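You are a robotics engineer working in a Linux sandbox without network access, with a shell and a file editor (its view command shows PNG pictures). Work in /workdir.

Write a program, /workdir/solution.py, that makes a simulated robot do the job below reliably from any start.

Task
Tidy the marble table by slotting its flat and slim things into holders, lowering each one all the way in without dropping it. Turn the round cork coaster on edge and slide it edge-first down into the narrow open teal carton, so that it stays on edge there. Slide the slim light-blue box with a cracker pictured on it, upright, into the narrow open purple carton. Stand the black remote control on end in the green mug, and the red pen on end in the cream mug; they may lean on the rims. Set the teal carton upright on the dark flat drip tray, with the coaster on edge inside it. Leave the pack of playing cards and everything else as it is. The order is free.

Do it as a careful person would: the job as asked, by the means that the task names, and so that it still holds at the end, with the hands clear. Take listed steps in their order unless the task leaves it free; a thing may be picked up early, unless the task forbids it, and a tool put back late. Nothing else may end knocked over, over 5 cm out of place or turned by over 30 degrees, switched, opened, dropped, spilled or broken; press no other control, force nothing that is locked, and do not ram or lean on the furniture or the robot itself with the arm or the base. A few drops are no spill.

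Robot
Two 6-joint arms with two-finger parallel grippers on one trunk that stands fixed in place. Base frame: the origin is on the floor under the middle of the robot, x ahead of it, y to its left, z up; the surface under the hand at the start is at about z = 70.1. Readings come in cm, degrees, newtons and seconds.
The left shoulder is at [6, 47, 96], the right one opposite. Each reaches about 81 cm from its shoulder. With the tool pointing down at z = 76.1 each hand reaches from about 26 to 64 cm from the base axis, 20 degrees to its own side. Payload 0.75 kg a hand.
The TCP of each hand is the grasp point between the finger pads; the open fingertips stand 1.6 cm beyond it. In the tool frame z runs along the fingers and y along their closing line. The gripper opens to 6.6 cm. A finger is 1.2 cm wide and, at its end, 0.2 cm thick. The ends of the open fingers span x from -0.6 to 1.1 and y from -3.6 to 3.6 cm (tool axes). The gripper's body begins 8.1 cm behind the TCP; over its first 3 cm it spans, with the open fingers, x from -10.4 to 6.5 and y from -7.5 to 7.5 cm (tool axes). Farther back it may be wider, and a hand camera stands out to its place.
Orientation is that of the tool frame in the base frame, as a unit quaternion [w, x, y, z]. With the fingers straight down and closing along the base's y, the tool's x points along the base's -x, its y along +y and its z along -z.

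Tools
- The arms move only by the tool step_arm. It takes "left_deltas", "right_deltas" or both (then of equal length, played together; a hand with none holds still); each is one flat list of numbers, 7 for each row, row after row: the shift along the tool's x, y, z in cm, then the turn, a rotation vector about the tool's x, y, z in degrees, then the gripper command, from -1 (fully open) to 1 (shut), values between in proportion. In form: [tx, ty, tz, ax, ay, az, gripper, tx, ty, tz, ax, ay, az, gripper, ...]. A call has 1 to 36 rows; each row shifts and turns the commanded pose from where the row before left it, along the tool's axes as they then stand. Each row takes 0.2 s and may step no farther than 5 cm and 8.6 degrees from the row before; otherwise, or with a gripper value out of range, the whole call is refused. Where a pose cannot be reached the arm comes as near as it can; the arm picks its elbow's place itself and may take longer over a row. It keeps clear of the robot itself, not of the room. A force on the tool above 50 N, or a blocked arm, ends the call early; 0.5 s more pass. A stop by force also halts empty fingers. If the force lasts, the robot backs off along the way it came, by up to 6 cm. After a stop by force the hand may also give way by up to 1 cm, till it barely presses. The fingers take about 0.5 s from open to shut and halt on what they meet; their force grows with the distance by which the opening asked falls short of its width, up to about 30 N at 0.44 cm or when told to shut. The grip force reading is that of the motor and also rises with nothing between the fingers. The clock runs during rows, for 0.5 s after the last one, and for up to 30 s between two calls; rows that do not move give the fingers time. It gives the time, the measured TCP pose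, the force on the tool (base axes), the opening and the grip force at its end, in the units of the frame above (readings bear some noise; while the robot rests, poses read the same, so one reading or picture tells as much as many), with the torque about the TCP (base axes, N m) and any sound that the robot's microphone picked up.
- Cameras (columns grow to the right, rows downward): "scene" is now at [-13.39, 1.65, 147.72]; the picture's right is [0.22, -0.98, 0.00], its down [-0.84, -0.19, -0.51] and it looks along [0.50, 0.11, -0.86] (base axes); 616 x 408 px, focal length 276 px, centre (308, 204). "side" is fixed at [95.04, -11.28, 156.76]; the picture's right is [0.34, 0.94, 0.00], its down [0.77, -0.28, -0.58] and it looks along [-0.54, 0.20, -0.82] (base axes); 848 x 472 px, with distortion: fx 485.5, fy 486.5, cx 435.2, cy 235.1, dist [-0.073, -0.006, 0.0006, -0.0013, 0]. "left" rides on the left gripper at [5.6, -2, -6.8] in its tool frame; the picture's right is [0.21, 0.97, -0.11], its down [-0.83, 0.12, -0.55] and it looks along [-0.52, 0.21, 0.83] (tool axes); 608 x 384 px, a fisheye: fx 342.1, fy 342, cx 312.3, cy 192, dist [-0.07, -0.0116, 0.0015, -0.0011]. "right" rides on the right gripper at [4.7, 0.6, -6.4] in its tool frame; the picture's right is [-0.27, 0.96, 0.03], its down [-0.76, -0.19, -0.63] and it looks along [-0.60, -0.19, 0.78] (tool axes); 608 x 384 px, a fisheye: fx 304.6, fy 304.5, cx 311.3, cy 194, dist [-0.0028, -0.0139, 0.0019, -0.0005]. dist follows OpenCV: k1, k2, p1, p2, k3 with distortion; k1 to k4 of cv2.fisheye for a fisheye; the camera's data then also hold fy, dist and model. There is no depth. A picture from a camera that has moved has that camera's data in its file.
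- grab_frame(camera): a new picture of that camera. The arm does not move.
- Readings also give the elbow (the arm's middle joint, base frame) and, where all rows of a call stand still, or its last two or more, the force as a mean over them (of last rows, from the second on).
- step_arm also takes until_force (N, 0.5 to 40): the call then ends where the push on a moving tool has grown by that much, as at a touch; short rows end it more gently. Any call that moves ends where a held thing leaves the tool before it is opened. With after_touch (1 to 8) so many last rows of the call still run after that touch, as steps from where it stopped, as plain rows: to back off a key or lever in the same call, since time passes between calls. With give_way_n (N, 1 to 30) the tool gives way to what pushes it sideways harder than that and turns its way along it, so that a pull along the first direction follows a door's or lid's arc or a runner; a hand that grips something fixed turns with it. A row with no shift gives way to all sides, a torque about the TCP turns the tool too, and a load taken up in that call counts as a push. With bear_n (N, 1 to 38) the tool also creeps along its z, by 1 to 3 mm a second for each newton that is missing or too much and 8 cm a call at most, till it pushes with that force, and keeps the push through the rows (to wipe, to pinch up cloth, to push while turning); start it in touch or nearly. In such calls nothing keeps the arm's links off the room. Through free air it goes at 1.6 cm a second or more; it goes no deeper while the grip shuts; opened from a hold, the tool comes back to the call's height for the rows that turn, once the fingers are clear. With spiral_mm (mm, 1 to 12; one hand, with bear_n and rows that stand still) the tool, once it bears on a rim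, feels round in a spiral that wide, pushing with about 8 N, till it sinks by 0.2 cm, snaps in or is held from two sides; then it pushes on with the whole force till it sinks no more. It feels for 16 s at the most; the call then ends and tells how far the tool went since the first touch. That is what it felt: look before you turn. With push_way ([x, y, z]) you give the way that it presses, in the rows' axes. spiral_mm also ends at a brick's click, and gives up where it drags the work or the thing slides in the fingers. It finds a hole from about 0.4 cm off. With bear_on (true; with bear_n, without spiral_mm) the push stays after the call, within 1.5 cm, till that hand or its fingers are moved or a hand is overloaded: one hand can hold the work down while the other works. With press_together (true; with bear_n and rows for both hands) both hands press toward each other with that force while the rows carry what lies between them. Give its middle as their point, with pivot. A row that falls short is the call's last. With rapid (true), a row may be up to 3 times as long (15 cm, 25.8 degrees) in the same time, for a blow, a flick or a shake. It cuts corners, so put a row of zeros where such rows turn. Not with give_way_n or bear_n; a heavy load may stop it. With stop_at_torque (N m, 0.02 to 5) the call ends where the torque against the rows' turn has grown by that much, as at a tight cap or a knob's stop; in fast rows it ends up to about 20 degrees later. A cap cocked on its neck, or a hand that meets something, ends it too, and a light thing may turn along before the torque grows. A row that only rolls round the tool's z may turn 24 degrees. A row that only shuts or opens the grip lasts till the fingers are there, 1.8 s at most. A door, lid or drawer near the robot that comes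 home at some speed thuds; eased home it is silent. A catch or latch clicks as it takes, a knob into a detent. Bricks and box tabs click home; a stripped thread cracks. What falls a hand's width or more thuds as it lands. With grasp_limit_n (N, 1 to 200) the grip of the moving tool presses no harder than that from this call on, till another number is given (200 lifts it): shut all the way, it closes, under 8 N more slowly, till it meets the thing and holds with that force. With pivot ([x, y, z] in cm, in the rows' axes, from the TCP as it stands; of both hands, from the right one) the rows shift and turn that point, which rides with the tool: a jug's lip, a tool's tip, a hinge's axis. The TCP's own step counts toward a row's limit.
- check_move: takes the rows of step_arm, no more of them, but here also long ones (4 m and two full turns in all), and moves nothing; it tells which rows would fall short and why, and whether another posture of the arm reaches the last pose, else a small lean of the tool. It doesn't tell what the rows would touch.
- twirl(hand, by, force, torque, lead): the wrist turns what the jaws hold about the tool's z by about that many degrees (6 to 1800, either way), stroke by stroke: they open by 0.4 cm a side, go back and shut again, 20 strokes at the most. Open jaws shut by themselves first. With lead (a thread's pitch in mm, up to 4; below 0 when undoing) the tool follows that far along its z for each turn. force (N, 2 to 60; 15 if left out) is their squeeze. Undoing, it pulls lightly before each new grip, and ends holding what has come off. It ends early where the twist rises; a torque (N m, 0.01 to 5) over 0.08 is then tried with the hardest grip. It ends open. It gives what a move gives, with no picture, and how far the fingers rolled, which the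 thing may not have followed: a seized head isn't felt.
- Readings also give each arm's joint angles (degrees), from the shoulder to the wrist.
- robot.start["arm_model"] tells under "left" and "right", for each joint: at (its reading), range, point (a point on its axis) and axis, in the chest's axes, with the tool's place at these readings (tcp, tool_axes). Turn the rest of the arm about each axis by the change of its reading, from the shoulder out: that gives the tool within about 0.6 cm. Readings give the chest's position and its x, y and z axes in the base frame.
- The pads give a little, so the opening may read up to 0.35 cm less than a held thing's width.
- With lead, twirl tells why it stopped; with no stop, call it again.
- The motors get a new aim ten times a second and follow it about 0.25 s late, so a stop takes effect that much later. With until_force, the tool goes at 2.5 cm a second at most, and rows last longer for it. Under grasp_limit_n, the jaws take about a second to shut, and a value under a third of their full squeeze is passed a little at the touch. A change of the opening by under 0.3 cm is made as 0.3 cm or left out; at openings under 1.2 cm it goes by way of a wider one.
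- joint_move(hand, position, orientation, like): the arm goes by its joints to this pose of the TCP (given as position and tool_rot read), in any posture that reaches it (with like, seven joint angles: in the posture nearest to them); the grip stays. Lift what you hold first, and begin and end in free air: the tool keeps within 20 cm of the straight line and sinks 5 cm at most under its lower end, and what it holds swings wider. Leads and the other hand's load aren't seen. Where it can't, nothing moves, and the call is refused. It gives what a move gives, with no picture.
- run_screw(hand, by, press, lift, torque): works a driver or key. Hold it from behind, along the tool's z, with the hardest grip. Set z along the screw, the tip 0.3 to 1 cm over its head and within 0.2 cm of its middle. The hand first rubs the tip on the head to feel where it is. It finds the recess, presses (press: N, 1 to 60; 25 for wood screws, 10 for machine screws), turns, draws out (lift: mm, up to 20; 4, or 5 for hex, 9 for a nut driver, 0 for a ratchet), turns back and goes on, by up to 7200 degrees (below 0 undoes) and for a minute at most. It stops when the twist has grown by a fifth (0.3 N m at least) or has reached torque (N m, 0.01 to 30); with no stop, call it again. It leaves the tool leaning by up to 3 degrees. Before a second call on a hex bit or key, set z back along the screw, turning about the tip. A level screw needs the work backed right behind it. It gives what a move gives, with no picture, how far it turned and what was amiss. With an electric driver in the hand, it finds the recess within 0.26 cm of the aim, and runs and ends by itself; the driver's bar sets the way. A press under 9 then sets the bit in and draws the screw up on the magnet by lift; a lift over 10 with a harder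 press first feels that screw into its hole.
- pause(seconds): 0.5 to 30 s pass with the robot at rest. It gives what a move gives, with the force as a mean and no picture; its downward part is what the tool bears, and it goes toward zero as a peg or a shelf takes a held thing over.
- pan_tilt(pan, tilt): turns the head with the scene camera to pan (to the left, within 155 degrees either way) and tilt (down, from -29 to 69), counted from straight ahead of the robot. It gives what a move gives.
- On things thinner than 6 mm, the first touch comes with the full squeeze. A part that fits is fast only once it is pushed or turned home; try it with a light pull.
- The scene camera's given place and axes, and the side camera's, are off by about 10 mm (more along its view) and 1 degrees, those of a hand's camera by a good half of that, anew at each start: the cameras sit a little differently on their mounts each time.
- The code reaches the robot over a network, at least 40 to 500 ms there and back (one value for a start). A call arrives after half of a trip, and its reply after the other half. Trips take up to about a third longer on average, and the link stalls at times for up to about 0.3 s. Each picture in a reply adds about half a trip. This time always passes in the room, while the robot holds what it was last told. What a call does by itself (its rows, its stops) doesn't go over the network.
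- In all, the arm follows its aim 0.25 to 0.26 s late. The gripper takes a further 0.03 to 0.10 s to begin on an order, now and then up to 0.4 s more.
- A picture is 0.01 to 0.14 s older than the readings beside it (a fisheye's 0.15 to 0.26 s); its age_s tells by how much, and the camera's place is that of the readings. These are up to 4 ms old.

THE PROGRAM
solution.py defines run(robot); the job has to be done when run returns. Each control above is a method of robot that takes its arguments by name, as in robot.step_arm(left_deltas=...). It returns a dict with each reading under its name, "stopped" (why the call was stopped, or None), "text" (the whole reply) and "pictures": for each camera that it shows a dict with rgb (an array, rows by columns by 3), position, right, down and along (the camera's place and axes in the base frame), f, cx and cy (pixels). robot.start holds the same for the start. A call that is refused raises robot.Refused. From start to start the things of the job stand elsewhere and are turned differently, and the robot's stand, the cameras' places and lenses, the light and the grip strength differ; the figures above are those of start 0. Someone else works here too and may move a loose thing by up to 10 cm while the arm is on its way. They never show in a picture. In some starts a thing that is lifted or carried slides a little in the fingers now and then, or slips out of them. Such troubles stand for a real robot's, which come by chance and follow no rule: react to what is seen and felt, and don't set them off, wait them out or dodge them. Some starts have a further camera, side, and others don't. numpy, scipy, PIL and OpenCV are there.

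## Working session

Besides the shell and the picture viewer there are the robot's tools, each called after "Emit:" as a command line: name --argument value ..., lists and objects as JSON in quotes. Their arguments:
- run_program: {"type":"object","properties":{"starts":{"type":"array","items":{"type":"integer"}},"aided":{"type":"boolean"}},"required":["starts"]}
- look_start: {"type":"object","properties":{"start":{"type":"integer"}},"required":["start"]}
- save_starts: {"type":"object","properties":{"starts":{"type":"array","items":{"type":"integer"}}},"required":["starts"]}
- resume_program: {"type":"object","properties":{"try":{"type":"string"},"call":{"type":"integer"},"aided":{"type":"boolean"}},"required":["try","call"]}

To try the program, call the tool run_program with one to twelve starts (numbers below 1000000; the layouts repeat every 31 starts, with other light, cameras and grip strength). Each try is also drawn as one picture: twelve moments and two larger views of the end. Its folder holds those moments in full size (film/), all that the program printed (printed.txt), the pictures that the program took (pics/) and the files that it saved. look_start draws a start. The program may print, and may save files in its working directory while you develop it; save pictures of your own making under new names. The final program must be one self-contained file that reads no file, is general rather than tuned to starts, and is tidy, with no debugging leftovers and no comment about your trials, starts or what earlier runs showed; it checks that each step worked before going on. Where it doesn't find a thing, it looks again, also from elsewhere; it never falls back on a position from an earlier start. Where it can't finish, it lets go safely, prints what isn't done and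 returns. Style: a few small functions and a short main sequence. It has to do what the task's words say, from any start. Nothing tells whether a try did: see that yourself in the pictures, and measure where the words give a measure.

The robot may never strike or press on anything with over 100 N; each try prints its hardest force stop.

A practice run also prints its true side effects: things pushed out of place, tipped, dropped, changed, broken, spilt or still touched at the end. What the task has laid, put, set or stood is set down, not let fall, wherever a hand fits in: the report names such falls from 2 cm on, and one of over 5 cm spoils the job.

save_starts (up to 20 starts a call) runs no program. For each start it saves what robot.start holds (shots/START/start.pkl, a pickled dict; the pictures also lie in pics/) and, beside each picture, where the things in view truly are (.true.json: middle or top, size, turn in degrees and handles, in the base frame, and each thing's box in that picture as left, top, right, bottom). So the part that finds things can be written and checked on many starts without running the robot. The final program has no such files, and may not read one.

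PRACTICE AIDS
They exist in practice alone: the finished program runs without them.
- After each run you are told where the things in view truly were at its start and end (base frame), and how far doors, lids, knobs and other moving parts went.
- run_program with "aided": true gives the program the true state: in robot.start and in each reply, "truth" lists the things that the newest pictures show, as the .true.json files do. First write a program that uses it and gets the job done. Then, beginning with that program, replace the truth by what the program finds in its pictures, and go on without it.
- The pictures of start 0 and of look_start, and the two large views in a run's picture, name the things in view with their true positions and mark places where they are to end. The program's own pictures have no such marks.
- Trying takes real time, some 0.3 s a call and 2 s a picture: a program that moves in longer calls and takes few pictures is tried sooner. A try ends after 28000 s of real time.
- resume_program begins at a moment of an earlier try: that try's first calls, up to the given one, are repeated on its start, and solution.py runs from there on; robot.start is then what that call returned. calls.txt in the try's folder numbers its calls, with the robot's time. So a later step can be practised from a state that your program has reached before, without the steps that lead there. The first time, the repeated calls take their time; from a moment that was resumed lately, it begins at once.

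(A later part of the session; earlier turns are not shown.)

```bash
cd /workdir && cat src/a_geometry.py src/b_shapes.py src/c_view.py
```

```text
"""Tidy the marble table: slot the coaster, cracker box, remote and pen into their holders.

Lengths are in cm, angles in degrees, poses are 4x4 matrices in the base frame.
"""
from collections import namedtuple
from contextlib import suppress
from copy import copy, deepcopy
from itertools import product

import cv2
import numpy as np
from numpy.linalg import inv, norm
from scipy.ndimage import distance_transform_edt, gaussian_filter, grey_erosion, map_coordinates
from scipy.spatial import ConvexHull, Delaunay
from scipy.spatial.transform import Rotation

X, Y, Z = 0, 1, 2


# ---------------------------------------------------------------- poses and kinematics

def turn(axis, angle):
    """Rotation about one axis; an array of angles gives a stack of them."""
    a = np.radians(np.asarray(angle, float))
    pose = np.tile(np.eye(4), a.shape + (1, 1))
    i, j = (axis + 1) % 3, (axis + 2) % 3
    pose[..., i, i] = pose[..., j, j] = np.cos(a)
    pose[..., j, i], pose[..., i, j] = np.sin(a), -np.sin(a)
    return pose


def shift(x=0.0, y=0.0, z=0.0):
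    """Translation; arrays give a stack of them."""
    pose = np.tile(np.eye(4), np.broadcast(x, y, z).shape + (1, 1))
    pose[..., X, 3], pose[..., Y, 3], pose[..., Z, 3] = x, y, z
    return pose


def nudge(step):
    """The pose for a shift and a rotation vector (six numbers)."""
    pose = np.eye(4)
    pose[:3, :3], pose[:3, 3] = cv2.Rodrigues(np.radians(step[3:6]))[0], step[:3]
    return pose


def step_between(first, second):
    """The six numbers that lead from one pose to another, in the axes of the first."""
    step = inv(first) @ second
    return np.r_[step[:3, 3], Rotation.from_matrix(step[:3, :3]).as_rotvec(degrees=True)]


def place(pose, points):
    """Points as seen from outside a pose (or from outside each of a stack of poses)."""
    return points @ np.swapaxes(pose[..., :3, :3], -1, -2) + pose[..., None, :3, 3]


def unit(vectors):
    return vectors / (norm(vectors, axis=-1, keepdims=True) + 1e-9)


def wrap(angle):
    return (angle + 180) % 360 - 180


SHOULDER = {"left": np.array([6.0, 47.0, 96.0]), "right": np.array([6.0, -47.0, 96.0])}
UPPER_ARM, ELBOW_OFFSET, FOREARM, HAND = 30.0, 6.0, 30.0, 20.0
JOINT_MIN = np.array([-120.0, -60.0, 30.0, -170.0, 8.0, -170.0])
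JOINT_MAX = np.array([120.0, 68.0, 165.0, 170.0, 122.0, 170.0])


def links(side, q):
    """Poses of the elbow, the wrist and the tool for joint angles q."""
    q = np.moveaxis(np.asarray(q), -1, 0)
    elbow = (shift(*SHOULDER[side]) @ turn(Z, q[0]) @ turn(Y, q[1])
             @ shift(ELBOW_OFFSET, 0, UPPER_ARM) @ turn(Y, q[2]))
    wrist = elbow @ shift(z=FOREARM) @ turn(Z, q[3]) @ turn(Y, q[4])
    return elbow, wrist, wrist @ turn(Z, q[5]) @ shift(z=HAND)


def tool_pose(side, q):
    return links(side, q)[2]


def joints_for(side, pose):
    """Joint angles (elbow up, wrist bent forward) for tool poses; NaN beyond reach."""
    w = pose[..., :3, 3] - HAND * pose[..., :3, Z] - SHOULDER[side]
    span, upper = norm(w, axis=-1), np.hypot(UPPER_ARM, ELBOW_OFFSET)
    waist = np.degrees(np.arctan2(w[..., Y], w[..., X]))
    slope = np.arccos(w[..., Z] / span)
    with np.errstate(invalid="ignore"):
        rise = np.arccos((upper**2 + span**2 - FOREARM**2) / (2 * upper * span))
        drop = np.arccos((FOREARM**2 + span**2 - upper**2) / (2 * FOREARM * span))
        shoulder = np.degrees(slope - rise - np.arctan2(ELBOW_OFFSET, UPPER_ARM))
        pitch = np.degrees(slope + drop)
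        m = turn(Y, -pitch) @ turn(Z, -waist) @ pose
        wrist = np.degrees([np.arctan2(m[..., Y, Z], m[..., X, Z]),
                            np.arccos(np.clip(m[..., Z, Z], -1, 1)),
                            np.arctan2(m[..., Z, Y], -m[..., Z, X])])
    return np.stack([waist, shoulder, pitch - shoulder, *wrist], axis=-1)


def joint_room(q):
    """Degrees left to the nearest joint limit; negative where the posture cannot be taken."""
    return np.nan_to_num(np.minimum(q - JOINT_MIN, JOINT_MAX - q).min(-1), nan=-99.0)


def read_joints(reply, side):
    """The six joint angles of a reply, counted the same way round for both arms."""
    q = np.array(reply[f"{side}_joint angles"])[[0, 1, 3, 4, 5, 6]]
    return q * [-1, 1, 1, -1, 1, -1] if side == "left" else q


def read_pose(reply, side):
    pose = shift(*reply[f"{side}_position"])
    pose[:3, :3] = Rotation.from_quat(np.roll(reply[f"{side}_tool_rot"], -1)).as_matrix()
    return pose


# ---------------------------------------------------------------- shapes

# Hue (from, to), saturation (from, to) and brightness (from, to) against the grey marble.
COLOURS = {
    "red": (-28, 20, 0.18, 9, 0.15, 9),
    "purple": (15, 88, 0.10, 9, 0.05, 9),
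    "light blue": (92, 138, 0.14, 0.64, 0.20, 9),
    "slate": (135, 192, 0.09, 0.58, -1, 0.58),
    "teal": (164, 212, 0.16, 9, 0.15, 9),
    "green": (208, 245, 0.20, 9, 0.08, 9),
    "cork": (-76, -36, 0.31, 9, 0.15, 9),
    "cream": (-98, -46, 0.075, 0.36, 0.22, 9),
    "card": (-88, -28, 0.06, 0.34, 0.05, 9),
    "black": (-200, 200, -1, 0.13, -1, 0.64),
    "marble": (-200, 200, -1, 0.10, 0.66, 9),
}
COLOUR_INDEX = {None: -1, **{name: i for i, name in enumerate(COLOURS)}}


class Shape:
    """A convex body. paint is its colour, or a function of a point and its face's normal;
    rough is how far the real outline may lie off this one; headings are the turns worth trying."""

    def __init__(self, corners, paint=None, rough=0.08, halo=0.0, headings=range(0, 180, 20)):
        hull = ConvexHull(corners)
        self.rough, self.headings = rough, headings
        self.corners = hull.points[hull.vertices]
        self.planes = np.unique(hull.equations.round(4), axis=0)
        self.middle = (self.corners.min(0) + self.corners.max(0)) / 2
        self.size = np.ptp(self.corners, axis=0)
        self.paint = paint if callable(paint) else lambda point, normal: paint
        self.sample_faces(hull, halo)
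        self.sample_edges(hull)

    def sample_faces(self, hull, halo, count=400):
        """Spread points over the faces, and a halo of points round a flat body."""
        random = np.random.default_rng(0)
        facets = hull.points[hull.simplices]
        area = norm(np.cross(facets[:, 1] - facets[:, 0], facets[:, 2] - facets[:, 0]), axis=1)
        chosen = np.searchsorted(area.cumsum() / area.sum(), (np.arange(count) + 0.5) / count)
        self.points = np.einsum("nk,nki->ni", random.dirichlet([1, 1, 1], count), facets[chosen])
        self.normals = hull.equations[chosen, :3]
        self.colours = np.array([COLOUR_INDEX[self.paint(*sample)]
                                 for sample in zip(self.points, self.normals)])
        self.main_colour = np.bincount(self.colours[self.colours >= 0], minlength=1).argmax()
        waist = self.points[np.abs(self.normals[:, Z]) < 0.7] - self.middle
        waist = waist[::max(1, len(waist) // 40)] if halo else waist[:0]
        self.halo = self.middle + waist * (1 + 2 * halo / self.size) * [1, 1, 0]

    def sample_edges(self, hull, spacing=0.5):
        """Spread points along the border of each face, anticlockwise as seen from outside."""
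        samples = []
        for facet, k in product(range(len(hull.simplices)), range(3)):
            own, other = hull.equations[[facet, hull.neighbors[facet, k]], :3]
            apex, start, end = hull.points[np.roll(hull.simplices[facet], -k)]
            if own @ other > 0.9999:
                continue
            way = unit(end - start) * np.sign(np.cross(end - start, apex - start) @ own)
            count = int(np.clip(round(norm(end - start) / spacing), 1, 30))
            for part in (np.arange(count) + 0.5) / count:
                point = start + part * (end - start)
                colour, beyond = self.paint(point, own), self.paint(point, other)
                border = beyond not in (colour, None)
                samples.append((point, way, own, other, COLOUR_INDEX[colour], border))
        self.edges = [np.array(column) for column in zip(*samples)]

    def gap(self, points):
        """How far points lie outside the body (negative inside)."""
        return (points @ self.planes[:, :3].T + self.planes[:, 3]).max(-1)

    def hit(self, eye, rays, open_top=False):
        """Distance at which each ray from the eye meets the body (inf if it misses)."""
        slope = rays @ self.planes[:, :3].T + 1e-9
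        crossing = -(self.planes[:, :3] @ eye + self.planes[:, 3]) / slope
        enter = np.where(slope < 0, crossing, 0).max(-1)
        leave = np.where(slope > 0, crossing, np.inf).min(-1)
        let_in = open_top & (eye[Z] + enter * rays[:, Z] > self.corners[:, Z].max() - 0.01)
        return np.where(enter < leave, np.where(let_in, leave, enter), np.inf)


def block(xs, ys, zs):
    return np.array(list(product(xs, ys, zs)), float)


def slab(length, width, zs, radius=0.0):
    """Corners of a centred rectangle with rounded corners at each of the heights zs."""
    angles = np.radians(np.arange(0, 360, 15) + 7.5)
    ring = np.c_[np.cos(angles), np.sin(angles)]
    ring = radius * 1.006 * ring + np.sign(ring) * (np.array([length, width]) / 2 - radius)
    return np.array([(x, y, z) for z in zs for x, y in ring])


def carton(colour):
    def paint(point, normal):
        if abs(normal[Z]) > 0.9:
            return "card" if normal[Z] > 0 else None
        label = abs(normal[X]) > 0.7 and normal[Z] < 0.05
        return None if label or point[Z] < 0.3 else colour
    return Shape(np.r_[slab(13.0, 5.85, [0, 4.4]), slab(12.4, 5.25, [7.5])], paint, rough=0.14)


def mug(colour):
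    def paint(point, normal):
        return "cream" if normal[Z] > 0.9 else colour
    return Shape(slab(7.75, 7.75, [0.3, 9.45], 3.87), paint, headings=[0])


def cracker_box():
    def paint(point, normal):
        pictured = abs(normal[X]) > 0.9 and 0.4 < point[Z] < 6
        return None if pictured else "light blue"
    return Shape(slab(6.7, 3.82, [0, 12.5]), paint)


def pen():
    def paint(point, normal):
        return "red" if point[X] < 2 else "black"
    barrel = place(shift(z=0.5) @ turn(Y, 90), slab(1, 1, [-6.3, 5.4], 0.5))
    return Shape(barrel, paint, halo=0.8, headings=range(0, 360, 8))


def finger(sign):
    """The tapering end of a finger, measured from its pad."""
    sections = np.r_[block([-0.22, 0.76], [0, 0.15], [1.6]), block([-1.79, 1.97], [0.4], [-3]),
                     block([-2.3, 1.69], [2.12], [-3])]
    return Shape(sections * [1, sign, 1], rough=0.01,
                 paint=lambda point, normal: "black" if point[Z] > -1.5 else None)


SHAPES = {
    "coaster": Shape(slab(9.55, 9.55, [0, 0.6], 4.77), "cork", headings=[0]),
    "green mug": mug("green"),
    "cracker box": cracker_box(),
    "purple carton": carton("purple"),
    "teal carton": carton("teal"),
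    "cream mug": mug("cream"),
    "remote": Shape(slab(17.6, 4.55, [0.3, 1.45], 1.4), "black", rough=0.12, halo=1.2),
    "pen": pen(),
    "tray": Shape(np.r_[slab(24.8, 15.3, [0.5, 1.5], 3), slab(16.4, 17.6, [0.5, 1.3])],
                  "slate", rough=0.35, halo=1.5),
}
FINGERS = {sign: finger(sign) for sign in (-1, 1)}
KNUCKLES = {sign: Shape(block([-2.6, 3.0], [0.5 * sign, 2.8 * sign], [-3.0, -7.3]))
            for sign in (-1, 1)}
PALM = [Shape(block([-3.2, 3.2], [-7.5, 7.5], [-7.3, -9.7])),
        Shape(block([-3.2, 3.2], [-3.2, 3.2], [-9.7, -22.5])),
        Shape(block([-10.6, -3.2], [-2.4, 2.4], [-9.0, -13.6]))]
ARM = Shape(block([-3, 3], [-3.5, 3.5], [-2, 31]))
FOOT = Shape(np.r_[slab(19, 19, [-12.6, -5], 9.5), slab(10, 10, [2], 5)])
PLATFORM = Shape(block([-22, 18], [-60, 60], [75.2, 83.4]))


# ---------------------------------------------------------------- pictures

def ramp(value, low, high, softness):
    """1 between low and high, falling off softly to 0 outside."""
    return np.clip(0.5 + np.minimum(value - low, high - value) / softness, 0, 1)


def surroundings(light):
    """The brightness of the background, with dark things closed over."""
    small = cv2.resize(light, None, fx=0.125, fy=0.125, interpolation=cv2.INTER_AREA)
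    closed = cv2.morphologyEx(small, cv2.MORPH_CLOSE, np.ones((11, 11), np.uint8))
    return cv2.resize(cv2.GaussianBlur(closed, (0, 0), 1), light.shape[::-1])


def bare_marble(log, saturation, light):
    """Where the picture is grey, light and smooth; the embossed glasses are not smooth."""
    grain = np.abs(log - cv2.GaussianBlur(log, (0, 0), 2))
    grain = cv2.medianBlur(np.clip(2000 * grain, 0, 255).astype(np.uint8), 15)
    grey = grey_erosion(saturation < 0.13, 11) & (saturation < 0.09) & (light > 0.4)
    smooth = grain < 5 + 2 * np.percentile(grain[grey] if grey.any() else 0, 30)
    cores = cv2.erode((grey & smooth).astype(np.uint8), np.ones((9, 9)))
    _, patches, stats, _ = cv2.connectedComponentsWithStats(cores)
    return cv2.dilate(cores * (stats[patches, cv2.CC_STAT_AREA] > 400), np.ones((7, 7))) > 0


def stated_pose(picture):
    pose = shift(*picture["position"])
    axes = np.array([picture["right"], picture["down"], picture["along"]]).T
    pose[:3, :3] = Rotation.from_matrix(axes).as_matrix()
    return pose


class View:
    """One picture: its lens, its stated pose and how much each pixel has of each colour."""

    def __init__(self, camera, picture):
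        self.camera = camera
        self.focal = np.array([picture["f"], picture.get("fy", picture["f"])])
        self.centre = np.array([picture["cx"], picture["cy"]]) - 0.5
        self.fisheye = np.r_[1, picture["dist"]][::-1] if camera in SHOULDER else None
        self.stated = stated_pose(picture)
        rgb = cv2.GaussianBlur(picture["rgb"].astype(np.float32), (0, 0), 0.8)
        self.size = np.array(rgb.shape[1::-1])
        self.rays = self.coarse_rays()
        self.blind = np.where(self.rays[..., Z] < np.cos(np.radians(62)), 0, np.inf)
        rgb /= self.marble(rgb[::2, ::2])
        self.log = np.log(rgb + 0.08)
        a, b = self.log[..., 0] - self.log[..., 1], self.log[..., 2] - self.log[..., 1]
        hue, saturation, light = np.degrees(np.arctan2(b, a)), np.hypot(a, b), rgb.mean(2)
        light /= np.clip(surroundings(light), 0.85, 1.7)
        self.colours = np.stack([
            ramp(np.abs(wrap(hue - (h0 + h1) / 2)), -99, (h1 - h0) / 2, 8)
            * ramp(saturation, s0, s1, 0.06) * ramp(light, l0, l1, 0.12)
            for h0, h1, s0, s1, l0, l1 in COLOURS.values()], axis=-1)
        self.bare = bare_marble(self.log.mean(2), saturation, light)

    def project(self, points):
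        """Pixels of points given in the camera's axes."""
        radius = np.hypot(points[..., X], points[..., Y]) + 1e-9
        bent = self.bend(np.minimum(np.arctan2(radius, points[..., Z]), 1.4))
        return points[..., :2] * (bent / radius)[..., None] * self.focal + self.centre

    def bend(self, angle):
        if self.fisheye is None:
            return np.tan(angle)
        return angle * np.polyval(self.fisheye, angle**2)

    def coarse_rays(self):
        """Lines of sight of every second pixel, in the camera's axes."""
        grid = np.stack(np.meshgrid(*(np.arange(0, n, 2) for n in self.size)), axis=-1)
        flat = (grid - self.centre) / self.focal
        angles = np.linspace(0, 1.4, 200)
        angle = np.interp(norm(flat, axis=-1), self.bend(angles), angles)[..., None]
        return np.concatenate([unit(flat) * np.sin(angle), np.cos(angle)], -1).astype(np.float32)

    def marble(self, rgb):
        """The colour of the table top: the commonest bright, greyish one below the horizon."""
        light = rgb.mean(2)
        greyish = (np.ptp(rgb, axis=2) < 0.5 * light) & (light > 55) & (light < 200)
        rays = self.rays @ self.stated[:3, :3].T
        reach = (self.stated[Z, 3] - TABLE_HEIGHT) / np.maximum(-rays[..., Z], 1e-3)
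        ahead = self.stated[X, 3] + reach * rays[..., X]
        on_table = greyish & (ahead > 20) & (ahead < 80)
        return np.median(rgb[on_table if on_table.sum() > 500 else light >= np.median(light)], 0)

    def pixels(self, points):
        """Row and column of points in the camera's axes, and whether they are in the picture."""
        uv = np.rint(self.project(points)).astype(int)
        inside = ((uv >= 2) & (uv < self.size - 2)).all(-1)
        uv = np.clip(uv, 0, self.size - 1)
        return uv[..., 1], uv[..., 0], inside


def depth_map(view, shape, pose, open_top=False):
    """Distance to a body along every second pixel's line of sight; pose is in the camera's axes."""
    middle = place(pose, shape.middle)[0]
    cone = 1 - (0.55 * norm(shape.size) / norm(middle))**2
    near = view.rays @ unit(middle) > (np.sqrt(cone) if cone > 0 else -1)
    depth, back = np.full(near.shape, np.inf, np.float32), inv(pose)
    depth[near] = shape.hit(back[:3, 3], view.rays[near] @ back[:3, :3].T, open_top)
    return depth


def is_bare(view, depth, cover):
    """Whether the picture shows bare table where the body of this depth map should be."""
    expected = depth < cover
    enough = expected.sum() > max(15, 0.3 * np.isfinite(depth).sum())
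    return enough and view.bare[::2, ::2][expected].mean() > 0.6


def has_moved(view, shape, before, after):
    """Whether a body's colour shows beyond the pixels that it had before, or the table in them."""
    colours = view.colours[::2, ::2]
    gained = colours[after & ~before, shape.main_colour].sum()
    vacated = colours[before & ~after, COLOUR_INDEX["marble"]].sum()
    return gained + vacated > 0.12 * after.sum()


def likeness(view, shape, poses, cover):
    """For poses in the camera's axes: the share of the body that shows its colours less the share
    that does not, the share in view, and the area that faces the camera.

    cover is the depth of whatever may hide the body."""
    painted = shape.colours >= 0
    points, colours = place(poses, shape.points[painted]), shape.colours[painted]
    distance = norm(points, axis=-1)
    normals = shape.normals[painted] @ np.swapaxes(poses[..., :3, :3], -1, -2)
    area = np.maximum(-(normals * points).sum(-1), 0) / distance**3
    row, column, inside = view.pixels(points)
    share = area / (area.sum(-1, keepdims=True) + 1e-9)
    share *= inside & (cover[row // 2, column // 2] > distance - 0.4)
    match = (share * (2 * view.colours[row, column, colours] - 1)).sum(-1)
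    if len(shape.halo):
        halo = place(poses, shape.halo)
        row, column, inside = view.pixels(halo)
        bare = inside & np.isinf(cover[row // 2, column // 2])
        match -= (bare * (1 - view.colours[row, column, COLOUR_INDEX["marble"]])).mean(-1)
    return match, share.sum(-1), (area * distance**2).sum(-1)


def find_edges(view, shape, pose, cover, reach):
    """Look for the body's outline within reach pixels of where the pose puts it.

    Gives the points of the body, the pixels found for them, the normals there and weights."""
    points, ways, own, other, colours, border = shape.edges
    sight = points - inv(pose)[:3, 3]
    seen = place(pose, points)
    row, column, inside = view.pixels(seen)
    use = (((own * sight).sum(1) < 0) & (border | ((other * sight).sum(1) > 0)) & (colours >= 0)
           & inside & (cover[row // 2, column // 2] > norm(seen, axis=1) - 0.4))
    if use.sum() < 4:
        return None
    pixels = view.project(seen[use])
    along = unit(view.project(place(pose, points[use] + 0.02 * ways[use])) - pixels)
    normals = along[:, ::-1] * [-1, 1]
    steps = np.arange(-reach - 5, reach + 6)
    lines = (pixels[:, None] + steps[:, None] * normals[:, None]).astype(np.float32)
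    log = cv2.remap(view.log, lines, None, cv2.INTER_LINEAR, borderMode=cv2.BORDER_REPLICATE)
    column, row = np.moveaxis(np.clip(np.rint(lines).astype(int), 0, view.size - 1), -1, 0)
    colour = view.colours[row, column, colours[use, None]]
    contrast = norm(np.gradient(log, axis=1), axis=-1)
    ending = cv2.filter2D(colour, -1, np.array([[1, 1, 1, 0.5, 0, -0.5, -1, -1, -1]]) / 3.5)
    merit = np.clip(ending, 0, 1) * contrast / (contrast + 0.03)
    merit *= (contrast >= np.roll(contrast, 1, 1)) & (contrast >= np.roll(contrast, -1, 1))
    best = (merit * np.exp(-0.5 * (steps / reach)**2))[:, 5:-5].argmax(1) + 5
    each = np.arange(len(best))
    before, peak, after = (contrast[each, best + k] for k in (-1, 0, 1))
    offset = steps[best] + np.clip((after - before) / (4 * peak - 2 * before - 2 * after + 1e-9), -1, 1)
    weight = merit[each, best]
    return points[use], pixels + offset[:, None] * normals, normals, weight * (weight > 0.15)
```

```bash
cd /workdir && cat src/e_room.py src/f_arm.py src/g_plan.py
```

```text
# ---------------------------------------------------------------- room to move

def lattice(xs, ys, zs, pitch):
    """Points that fill a box."""
    return block(*(np.linspace(a, b, int(np.ceil(abs(b - a) / pitch)) + 1) for a, b in (xs, ys, zs)))


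def hand_points(opening):
    """Points on the fingers, their rail, the wrist, the motor and the camera, in the tool's axes."""
    sections = [(1.6, -0.3, 0.8, 0.2), (-0.7, -1.3, 1.4, 1.2), (-3, -2.3, 2.0, 2.1),
                (-5, -2.6, 2.7, 2.6)]
    fingers = [block([x0, x1], [-opening / 2 - thickness, opening / 2 + thickness], [z])
               for z, x0, x1, thickness in sections]
    return np.vstack([*fingers, lattice([-1.9, 1.9], [-7.5, 7.5], [-8.1, -10.5], 3.8),
                      lattice([-3.2, 3.2], [-3.2, 3.2], [-8.1, -22.5], 7.2),
                      lattice([-11, -6], [-2.3, 2.3], [-9.0, -13.6], 5),
                      block([6.4], [-2.3, 2.3], [-6.6, -9.5])])


def squeeze(room, least, ample):
    """A cost that is 0 with ample room, rises to 1 at the least room and is endless below."""
    return np.where(room < least, np.inf, np.clip((ample - room) / (ample - least), 0, 1)**2)


def strain(q):
    """The cost of postures: near joint limits, or with the camera bracket near the forearm."""
    q = np.nan_to_num(q)
    bracket = np.maximum(104 - q[..., 4], 140 - np.abs(q[..., 5]))
    return squeeze(np.minimum(joint_room(q), bracket), 0, 12) + squeeze(q[..., 4], 8, 30)


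class Room:
    """How far each place is from what is known to be solid, and from what may be so."""

    def __init__(self, world, without=None):
        self.world, self.floor = world, np.array([0, 0, world.table()])
        nodes = CELLS + self.floor
        solid = PLATFORM.gap(nodes)
        for name in set(world.known) - set(world.held) - world.lost - {without}:
            near = np.abs(nodes - world.middle(name)).max(-1) < SHAPES[name].size.max() / 2 + 6
            gap = SHAPES[name].gap(place(inv(world.body(name)), nodes[near]))
            solid[near] = np.minimum(solid[near], gap)
        overhung = np.minimum.accumulate(solid[..., ::-1], axis=-1)[..., ::-1]
        self.solid = np.minimum(overhung, CELLS[..., Z] + 0.4)
        taken = gaussian_filter(world.clutter.astype(np.float32), 0.9) > 0.38
        taken |= (CELLS[..., X] > 83) & (CELLS[..., Z] < 28)
        self.doubtful = distance_transform_edt(~taken) - distance_transform_edt(taken)

    def gap(self, field, points):
        index = np.moveaxis(points - self.floor - CELLS[0, 0, 0], -1, 0)
        return map_coordinates(field, index, order=1, mode="nearest")

    def clearance(self, side, q):
        """The clearance of the hand and of what it holds, in each of the postures q."""
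        world = self.world
        points = [hand_points(world.reply[f"{side}_width"])]
        points += [place(inv(world.tool(side)) @ body, shape.edges[0][::4])
                   for shape, body in world.load(side)]
        points = place(world.tool(side, q=q), np.vstack(points))
        return self.gap(np.minimum(self.solid, self.doubtful), points).min(-1)

    def crowding(self, points, allowance=0.0):
        """The cost of having each set of points where it is."""
        solid, doubtful = ((self.gap(field, points) + allowance).min(-1)
                           for field in (self.solid, self.doubtful))
        return 2 * squeeze(solid, 0.7, 2.3) + np.maximum(2 - doubtful, 0)**2

    def cost(self, side, tools, opening, back, rise):
        """The cost of tool poses that are left by backing off or by rising."""
        tools = np.array([tools, tools @ shift(z=-back), shift(z=rise) @ tools])
        q = self.world.joints(side, tools)
        cost = np.where(np.ptp(q, axis=0).max(-1) < 70, strain(q).max(0), np.inf)
        points, able = hand_points(opening), np.flatnonzero(np.isfinite(cost))
        fingertips = 0.42 * np.maximum(points[:, Z] + 3.5, 0)
        for some in np.array_split(able, len(able) // 2000 + 1):
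            placed = place(tools.reshape(3, -1, 4, 4)[:2 if back else 1, some], points)
            cost.flat[some] += self.crowding(placed, fingertips).max(0)
        return cost


# ---------------------------------------------------------------- moving an arm

OPEN = 6.6
RANDOM = np.random.default_rng(0)
MIRROR = {"left": np.ones(6), "right": np.array([-1, 1, 1, -1, 1, -1])}
PARKED = np.array([50, -14, 100, 0, 90, 0])


class Setback(Exception):
    """A step did not work out."""


class Arm:
    """Takes an arm to wanted joint readings, allowing for the friction and sag of its joints."""

    def __init__(self, world, side):
        self.world, self.side, self.opening = world, side, OPEN
        self.way_out = []
        self.extra_lag, self.forward = np.zeros((2, 6)), np.ones(6, bool)
        self.take_bearings()

    def take_bearings(self):
        """Command the pose that the arm has, so that the rows to come start from a known one."""
        robot, reply, side = self.world.robot, self.world.reply, self.side
        self.aim, self.wanted = read_pose(reply, side), self.joints()
        with suppress(robot.Refused):
            self.world.reply = robot.joint_move(
                hand=side, position=list(reply[f"{side}_position"]),
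                orientation=list(reply[f"{side}_tool_rot"]), like=list(reply[f"{side}_joint angles"]))

    def joints(self):
        return read_joints(self.world.reply, self.side)

    def width(self):
        return self.world.reply[f"{self.side}_width"]

    def lag(self, q):
        """By how much each joint will read more than it is told, going the way it last went."""
        load = np.sin(np.radians(q[1] + 11.3)) + 0.65 * np.sin(np.radians(q[1] + q[2]))
        usual = np.array([[0.15, 0.3 + 1.2 * load, 0.55, 0.25, 0.25, 0.25],
                          [-0.15, -0.55, -0.35, -0.25, -0.25, -0.25]])
        return np.choose(self.forward, usual + self.extra_lag)

    def rows_to(self, pose):
        """Rows of step_arm that take the commanded pose to this one."""
        step, rows = step_between(self.aim, pose), []
        count, start = int(max(norm(step[:3]) / 4.8, norm(step[3:]) / 8.3)) + 1, self.aim
        for part in np.arange(1, count + 1) / count:
            before, self.aim = self.aim, start @ nudge(part * step)
            rows.append(step_between(before, self.aim))
        return rows

    def send(self, rows, **options):
        grip = 1 - 2 * self.opening / OPEN
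        for first in range(0, len(rows), 36):
            deltas = [float(number) for row in rows[first:first + 36] for number in (*row, grip)]
            reply = self.world.robot.step_arm(**{f"{self.side}_deltas": deltas}, **options)
            self.world.reply = reply
            if reply["stopped"]:
                self.take_bearings()
                raise Setback(f"the {self.side} arm stopped: {reply['stopped']}")

    def follow(self, path, free=True, **options):
        """Go through these postures; where the arm ends up free, learn from how far it is off."""
        rows = []
        for q in path:
            self.forward = np.where(np.abs(q - self.wanted) > 0.03, q > self.wanted, self.forward)
            self.wanted = q
            rows += self.rows_to(tool_pose(self.side, q - self.lag(q)))
        self.send(rows + [np.zeros(6)], **options)
        miss = self.joints() - self.wanted
        if free:
            self.extra_lag[self.forward.astype(int), range(6)] += miss
            self.extra_lag = np.clip(self.extra_lag, -2, 2)

    def settle(self, tolerance=0.15):
        """Correct the joints that came to rest off the mark."""
        wanted = self.wanted
        for _ in range(3):
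            self.wanted = q = self.joints()
            miss = step_between(tool_pose(self.side, q), tool_pose(self.side, wanted))
            if norm(miss[:3]) + 0.05 * norm(miss[3:]) < tolerance:
                break
            self.follow([np.where(np.abs(wanted - q) > [0.08, 0.08, 0.1, 0.2, 0.2, 0.4], wanted, q)])
        self.wanted = self.joints()

    def slide(self, *poses, pace=1.2, **options):
        """Take the tool in straight lines through these true poses, by pace cm a row."""
        start, path = self.world.tool(self.side, q=self.wanted), []
        for pose in poses:
            step = step_between(start, pose)
            count = int(max(norm(step[:3]), norm(step[3:]) / 2.5) / pace) + 1
            path += [start @ nudge(part * step) for part in np.arange(1, count + 1) / count]
            start = pose
        path = self.world.joints(self.side, np.array(path))
        if joint_room(path).min() < -4:
            raise Setback(f"the {self.side} arm cannot reach there")
        self.follow(path, **options)

    def travel(self, goal):
        """Go to a posture by the joints, raised on the way as far as is needed to clear all."""
        if joint_room(goal) < -4:
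            raise Setback(f"the {self.side} arm cannot reach there")
        start, room = self.wanted, Room(self.world)
        routes = []
        for rise in (0, 3, 6, 10, 15, 20, 30, 40):
            up = np.array([0, -rise, 0, 0, 0, 0])
            stops = np.array([start, start + up, goal + up, goal])
            stops[1:3] = np.maximum(stops[1:3], JOINT_MIN)
            path = np.vstack([np.linspace(a, b, int(norm((b - a) / [3, 3, 4, 6, 6, 7])) + 2)[1:]
                              for a, b in zip(stops, stops[1:]) if np.any(a != b)] or [goal])
            gaps = room.clearance(self.side, np.vstack([start, path]))
            tools = tool_pose(self.side, np.vstack([start, path]))[:, :3, 3]
            needed = np.minimum(gaps[0] - 0.3 + 0.15 * norm(tools - tools[0], axis=1),
                                gaps[-1] - 0.3 + 0.15 * norm(tools - tools[-1], axis=1))
            routes.append((np.max(np.minimum(needed, 3.5) - gaps), path))
            if routes[-1][0] <= 0:
                break
        self.follow(min(routes, key=lambda route: route[0])[1])

    def look_at(self, points, weights, near, freedom):
        """Take a picture from the posture, within some degrees of freedom from near, that has the
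        best view of the points; gives how well each of them was in view."""
        world, side, view = self.world, self.side, self.world.views[self.side]
        offsets = RANDOM.normal(size=(2500, 6)) * np.linspace(0, 1, 2500)[:, None]**0.5
        q = near + freedom * offsets * [0.8, 0.5, 0.6, 0.8, 0.8, 2]
        lenses = world.tool(side, q=q) @ world.lens(side)
        row, column, inside = view.pixels(place(inv(lenses), points))
        clear = np.isinf(grey_erosion(world.cover(view, world.hand_parts(side) + world.load(side)), 5))
        sight = lenses[:, None, :3, 3] - points
        quality = (inside * clear[row // 2, column // 2] * ramp(unit(sight)[..., Z], 0.55, 9, 0.4)
                   * np.minimum(1, 36 / norm(sight, axis=-1))**2)
        room = Room(world).clearance(side, q)
        cost = (strain(q) + squeeze(room, min(2.5, room[0] - 0.1), 5) + norm(offsets, axis=1) / 4
                - 8 * quality @ weights / (np.max(quality @ weights) + 1e-6))
        best = np.argmin(np.where(lenses[:, Z, 3] > min(lenses[0, Z, 3] - 1, world.table() + 28), cost, np.inf))
        self.travel(q[best])
        return world.look(side), quality[best]

    def withdraw(self):
        """Leave a tight place by the poses that were noted for it."""
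        poses, self.way_out = self.way_out, []
        poses = [pose for pose in poses if joint_room(self.world.joints(self.side, pose)) > -3]
        if poses:
            self.slide(*poses, pace=0.8)

    def park(self):
        if norm(self.wanted - PARKED * MIRROR[self.side]) > 5:
            self.travel(PARKED * MIRROR[self.side])

    def grip(self, opening, **options):
        self.opening = opening
        self.send([np.zeros(6)] * 2, **options)


# ---------------------------------------------------------------- choosing grasps and goals

# For each thing: the opening to take it with, the grip force (N), the width that the shut
# fingers read, and how far it is lowered into its holder.
Job = namedtuple("Job", "opening force width depth")
JOBS = {
    "teal carton": Job(3.6, 10, 0.25, 2.5),
    "coaster": Job(4.0, 25, 0.5, 7.2),
    "cracker box": Job(OPEN, 9, 3.75, 7.2),
    "remote": Job(OPEN, 30, 4.5, 8.8),
    "pen": Job(3.6, 20, 0.9, 8.8),
}
Plan = namedtuple("Plan", "cost side approach hold goal")
FROM_ABOVE = turn(Y, 180) @ shift(-0.27, 0, -1.6)
CARTON_FLOOR, MUG_FLOOR, TRAY_FLOOR = 0.3, 0.7, 0.3
LIFT, BACK_OFF, PUSH = 13.0, 4.0, 4.5
RELAY_COST, PUSH_COST = 2.5, 2.0


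def choices(*options):
    """Every combination of the options, as one array for each of them."""
    return np.array(list(product(*options)), float).T


def upright_grasps(x, y, z, pitches):
    """Holds with the fingertips at these places and the pads along the thing's length."""
    x, y, pitch, flip = choices(x, y, pitches, [0, 180])
    tips = shift(x, y, z + 0.5 * np.abs(np.sin(np.radians(pitch))))
    return tips, turn(Y, pitch) @ turn(Z, flip) @ FROM_ABOVE, x, pitch


def rim_grasps(world):
    """Holds on the coaster's faces, where it overhangs the carton that it lies on."""
    carton = inv(world.pose("coaster")) @ world.pose("purple carton")
    side, heading, flip = choices([0, 180], range(-60, 61, 15), [0, 180])
    walls = carton @ turn(Z, side) @ shift(y=3.1 * world.size("purple carton"))
    tips = walls @ shift(inv(walls)[:, X, 3], 0.5 * np.abs(np.sin(np.radians(heading))))
    tips[:, Z, 3] = SHAPES["coaster"].middle[Z]
    bite = 4.8 * world.size("coaster") - norm(tips[:, :2, 3], axis=1)
    return (tips @ turn(Z, heading), turn(X, -90) @ turn(Z, flip) @ FROM_ABOVE,
            2 * squeeze(bite, 0.7, 1.9))


def grasps(world, name):
    """Tool poses in the thing's axes: the holds, for each hold the slightly askew poses from which
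    the closing fingers pull the thing into it, and the costs of those."""
    size, askew, extra = world.size(name), np.eye(4)[None], np.zeros(1)
    if name == "coaster":
        tips, hands, cost = rim_grasps(world)
        askew, extra = turn(X, [17, 23, 30, 37]), np.array([0, 0.1, 0.4, 1.2])
    elif name == "teal carton":
        tips, hands, x, pitch = upright_grasps([-2, 0, 2], [-2.8 * size, 2.8 * size],
                                               CARTON_HEIGHT * size - 2.4, range(-45, 46, 15))
        slant = np.radians(pitch)
        to_end_wall = 6.2 - np.abs(x + 2.2 * np.tan(slant)) - 1.5 / np.cos(slant)
        cost = squeeze(to_end_wall, 0.8, 2) + 0.1 * np.abs(x) + (pitch / 80)**2
    elif name == "cracker box":
        tips, hands, x, pitch = upright_grasps([0], [0], 12.5 * size - 3, range(-60, 61, 15))
        cost = (pitch / 80)**2
    elif name == "pen":
        tips, hands, x, pitch = upright_grasps([-4.6, -3.3, 3.3, 4.6], [0], -0.15, range(-48, 49, 12))
        cost = (pitch / 120)**2 + (x / 8)**2
        askew, extra = askew_poses(name, [0, -20, 20], [0, -10, 10, -19, 19, -28, 28])
    else:
        tips, hands, x, pitch = upright_grasps([-4.5, -2.5, 2.5, 4.5], [0], 0.1, range(-48, 49, 12))
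        cost = (pitch / 120)**2 + (x / 6)**2
        askew, extra = askew_poses(name, [0, -12, 12], [0, -6, 6, -11, 11])
    holds, palm = tips @ hands, hand_points(0)
    palm = place(holds, palm[palm[:, Z] < -5.5]) / size
    cost = cost + squeeze(SHAPES[name].gap(palm).min(-1), 0.3, 1.2)
    return holds, tips[:, None] @ askew @ hands[:, None], cost[:, None] + extra


def askew_poses(name, yaws, rolls):
    """Turns of the open hand that leave its lower fingertip at the same height, and their costs."""
    yaw, roll = choices(yaws, rolls)
    raised = shift(z=JOBS[name].opening / 2 * np.abs(np.sin(np.radians(roll))))
    cost = 0.5 * np.abs(yaw) / max(yaws) + 1.5 * (roll / max(rolls))**2
    return raised @ turn(Z, yaw) @ turn(X, roll), cost


def seats(world, name):
    """Poses in its holder's axes in which a thing is all the way in, and their costs."""
    size, shape = world.size(name), SHAPES[name]
    centred = shift(*-size * shape.middle)
    if name == "teal carton":
        x, y, yaw = choices(np.arange(-3, 3.1, 1.5), np.arange(-3, 3.1, 1.5), range(0, 360, 12))
        poses = shift(x, y, TRAY_FLOOR) @ turn(Z, yaw)
        to_rim = ([11.3, 6.9] - np.abs(place(poses, size * shape.corners)[..., :2])).min((1, 2))
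        return poses[to_rim > 0.3], 1.5 * squeeze(to_rim[to_rim > 0.3], 0.3, 2.5)
    if name == "cracker box":
        x, yaw = choices([-1.7, 0, 1.7], [0, 180])
        return shift(x, 0, CARTON_FLOOR) @ turn(Z, yaw), 0.2 * np.abs(x)
    if name == "coaster":
        face, spin = choices([-90, 90], range(0, 360, 10))
        poses = shift(z=CARTON_FLOOR + 4.8 * size) @ turn(X, face) @ turn(Z, spin) @ centred
        return poses, np.zeros(len(poses))
    most, length = (20, 14.2) if name == "pen" else (10, 17.5)
    yaw, lean, end = choices(range(0, 360, 15), np.linspace(-most, most, 5), [-1, 1])
    foot = turn(Z, yaw) @ shift(-4.4 * np.tan(np.radians(lean)), 0, MUG_FLOOR)
    standing = turn(Y, lean + 90 * end) @ shift(-end * length / 2, 0, -shape.middle[Z])
    return foot @ standing, 0.8 * (lean / most)**2


def taking_cost(room, name, side, tools):
    back = BACK_OFF if name == "coaster" else 0
    return room.cost(side, tools, JOBS[name].opening, back, LIFT)


def setting_cost(room, name, side, tools):
    """With its camera underneath, a hand cannot watch a thing go in."""
    blind = np.clip(-1.5 * tools[..., Z, X], 0, 0.8)
    return blind + room.cost(side, tools, JOBS[name].opening, BACK_OFF, JOBS[name].depth + 5)


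def ways_to_take(world, room, name, side):
    """For each hold: the hold, the best pose to close the fingers in, and its cost."""
    holds, approaches, cost = grasps(world, name)
    cost = cost + taking_cost(room, name, side, world.pose(name) @ approaches)
    return holds, approaches[range(len(holds)), cost.argmin(1)], cost.min(1)


def goals_for(world, room, name):
    """Where a thing may end; the carton goes where the coaster can still be slotted into it."""
    poses, cost = seats(world, name)
    poses = world.pose(HOLDER[name]) @ poses
    if name == "teal carton" and {"coaster", "purple carton"} <= set(world.known) - set(world.inside):
        onward = []
        for side in SHOULDER:
            holds, _, taking = ways_to_take(world, Room(world, "coaster"), "coaster", side)
            tools = poses[:, None] @ seats(world, "coaster")[0] @ holds[taking.argmin()]
            onward.append(min(taking.min(), 6) + setting_cost(room, "coaster", side, tools).min(1))
        cost = cost + np.minimum(np.min(onward, axis=0), 12)
    return poses, cost


def lying_cost(world, room, name, poses):
    """The cost of having a thing on the table in these poses, near to or on top of others."""
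    outline = place(poses, SHAPES[name].points[::8] * [1.15, 1, 0] + [0, 0, 2])
    gaps = [SHAPES[other].gap(place(inv(world.body(other)), outline - [0, 0, 1.5])).min(-1)
            for other in world.known if other != name]
    return room.crowding(outline) + squeeze(np.min(gaps, axis=0), 0.5, 3)


def free_spots(world, room, name):
    """The freest poses for a thing on the part of the table that the other things stand round."""
    middles = np.array([world.middle(other)[:2] for other in world.known])
    x, y, yaw = choices(range(26, 58, 4), range(-60, 61, 4), range(0, 360, 20))
    among = Delaunay(middles).find_simplex(np.c_[x, y]) >= 0
    poses = (shift(x, y, world.table()) @ turn(Z, yaw))[among]
    cost = lying_cost(world, room, name, poses)
    return poses[cost <= cost.min() + 0.1]


def cheapest(ways, goals, setting):
    plans = []
    for side, (holds, approaches, taking) in ways.items():
        total = taking + setting[side]
        goal, hold = np.unravel_index(total.argmin(), total.shape)
        plans.append(Plan(total.min(), side, approaches[hold], holds[hold], goals[goal]))
    return min(plans, key=lambda plan: plan.cost)


def relay_plan(world, room, name, ways, setting):
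    """Set a thing down where either hand can take it better."""
    spots, holds = free_spots(world, room, name), ways["left"][0]
    taking = {side: taking_cost(room, name, side, spots[:, None] @ holds) for side in ways}
    onward = np.min([taking[side] + setting[side].min(0) for side in ways], axis=(0, 2))
    cost = RELAY_COST + 1.5 * onward + lying_cost(world, room, name, spots)
    return cheapest(ways, spots, {side: taking[side] + cost[:, None] for side in ways})


def push_plan(world, room, name, setting):
    """Push a flat thing sideways with the shut fingers, to where there is room to grasp it."""
    x, way = choices([-6, -3.5, 0, 3.5, 6], [-1, 1])
    moved = way * (PUSH - 1) / (1 + (x / 4.6)**2)
    outcomes = world.pose(name) @ shift(y=moved) @ turn(Z, np.degrees(moved * x / 4.6**2))
    _, approaches, cost = grasps(world, name)
    onward = np.min([taking_cost(room, name, side, outcomes[:, None, None] @ approaches)
                     + cost + setting[side].min(0)[:, None] for side in SHOULDER], axis=(0, 2, 3))
    heading, tilt, spin = choices(range(0, 360, 30), [15, 25, 35, 45], range(0, 360, 20))
    behind = shift(x, -way * (SHAPES[name].size[Y] / 2 + 1.1), 0.6)
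    starts = behind[:, None] @ turn(Z, heading) @ turn(Y, tilt) @ turn(Z, spin) @ FROM_ABOVE
    ends = shift(y=way * PUSH)[:, None] @ starts
    cost = (PUSH_COST + onward + lying_cost(world, room, name, outcomes))[:, None] + (tilt / 45)**2
    plans = []
    for side in SHOULDER:
        total = cost + np.max([room.cost(side, world.pose(name) @ tools, 0, 0, LIFT)
                               for tools in (starts, ends)], axis=0)
        best = np.unravel_index(total.argmin(), total.shape)
        plans.append(Plan(total.min(), side, starts[best], None, ends[best]))
    return min(plans, key=lambda plan: plan.cost)


def make_plan(world, name):
    """The best next move for a thing. A plan without a goal takes it straight to its holder, one
    without a hold pushes it, and one with both sets it down on the table at the goal."""
    room = Room(world, name)
    ways = {side: ways_to_take(world, room, name, side) for side in SHOULDER}
    holds, (goals, cost) = ways["left"][0], goals_for(world, room, name)
    setting = {side: cost[:, None] + setting_cost(room, name, side, goals[:, None] @ holds)
               for side in SHOULDER}
    plans = [cheapest(ways, goals, setting)._replace(goal=None)]
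    if plans[0].cost > RELAY_COST + 1 and name in ("cracker box", "remote", "pen"):
        plans.append(relay_plan(world, room, name, ways, setting))
    if plans[0].cost > PUSH_COST + 1 and name == "remote":
        plans.append(push_plan(world, room, name, setting))
    return min(plans, key=lambda plan: plan.cost)
```

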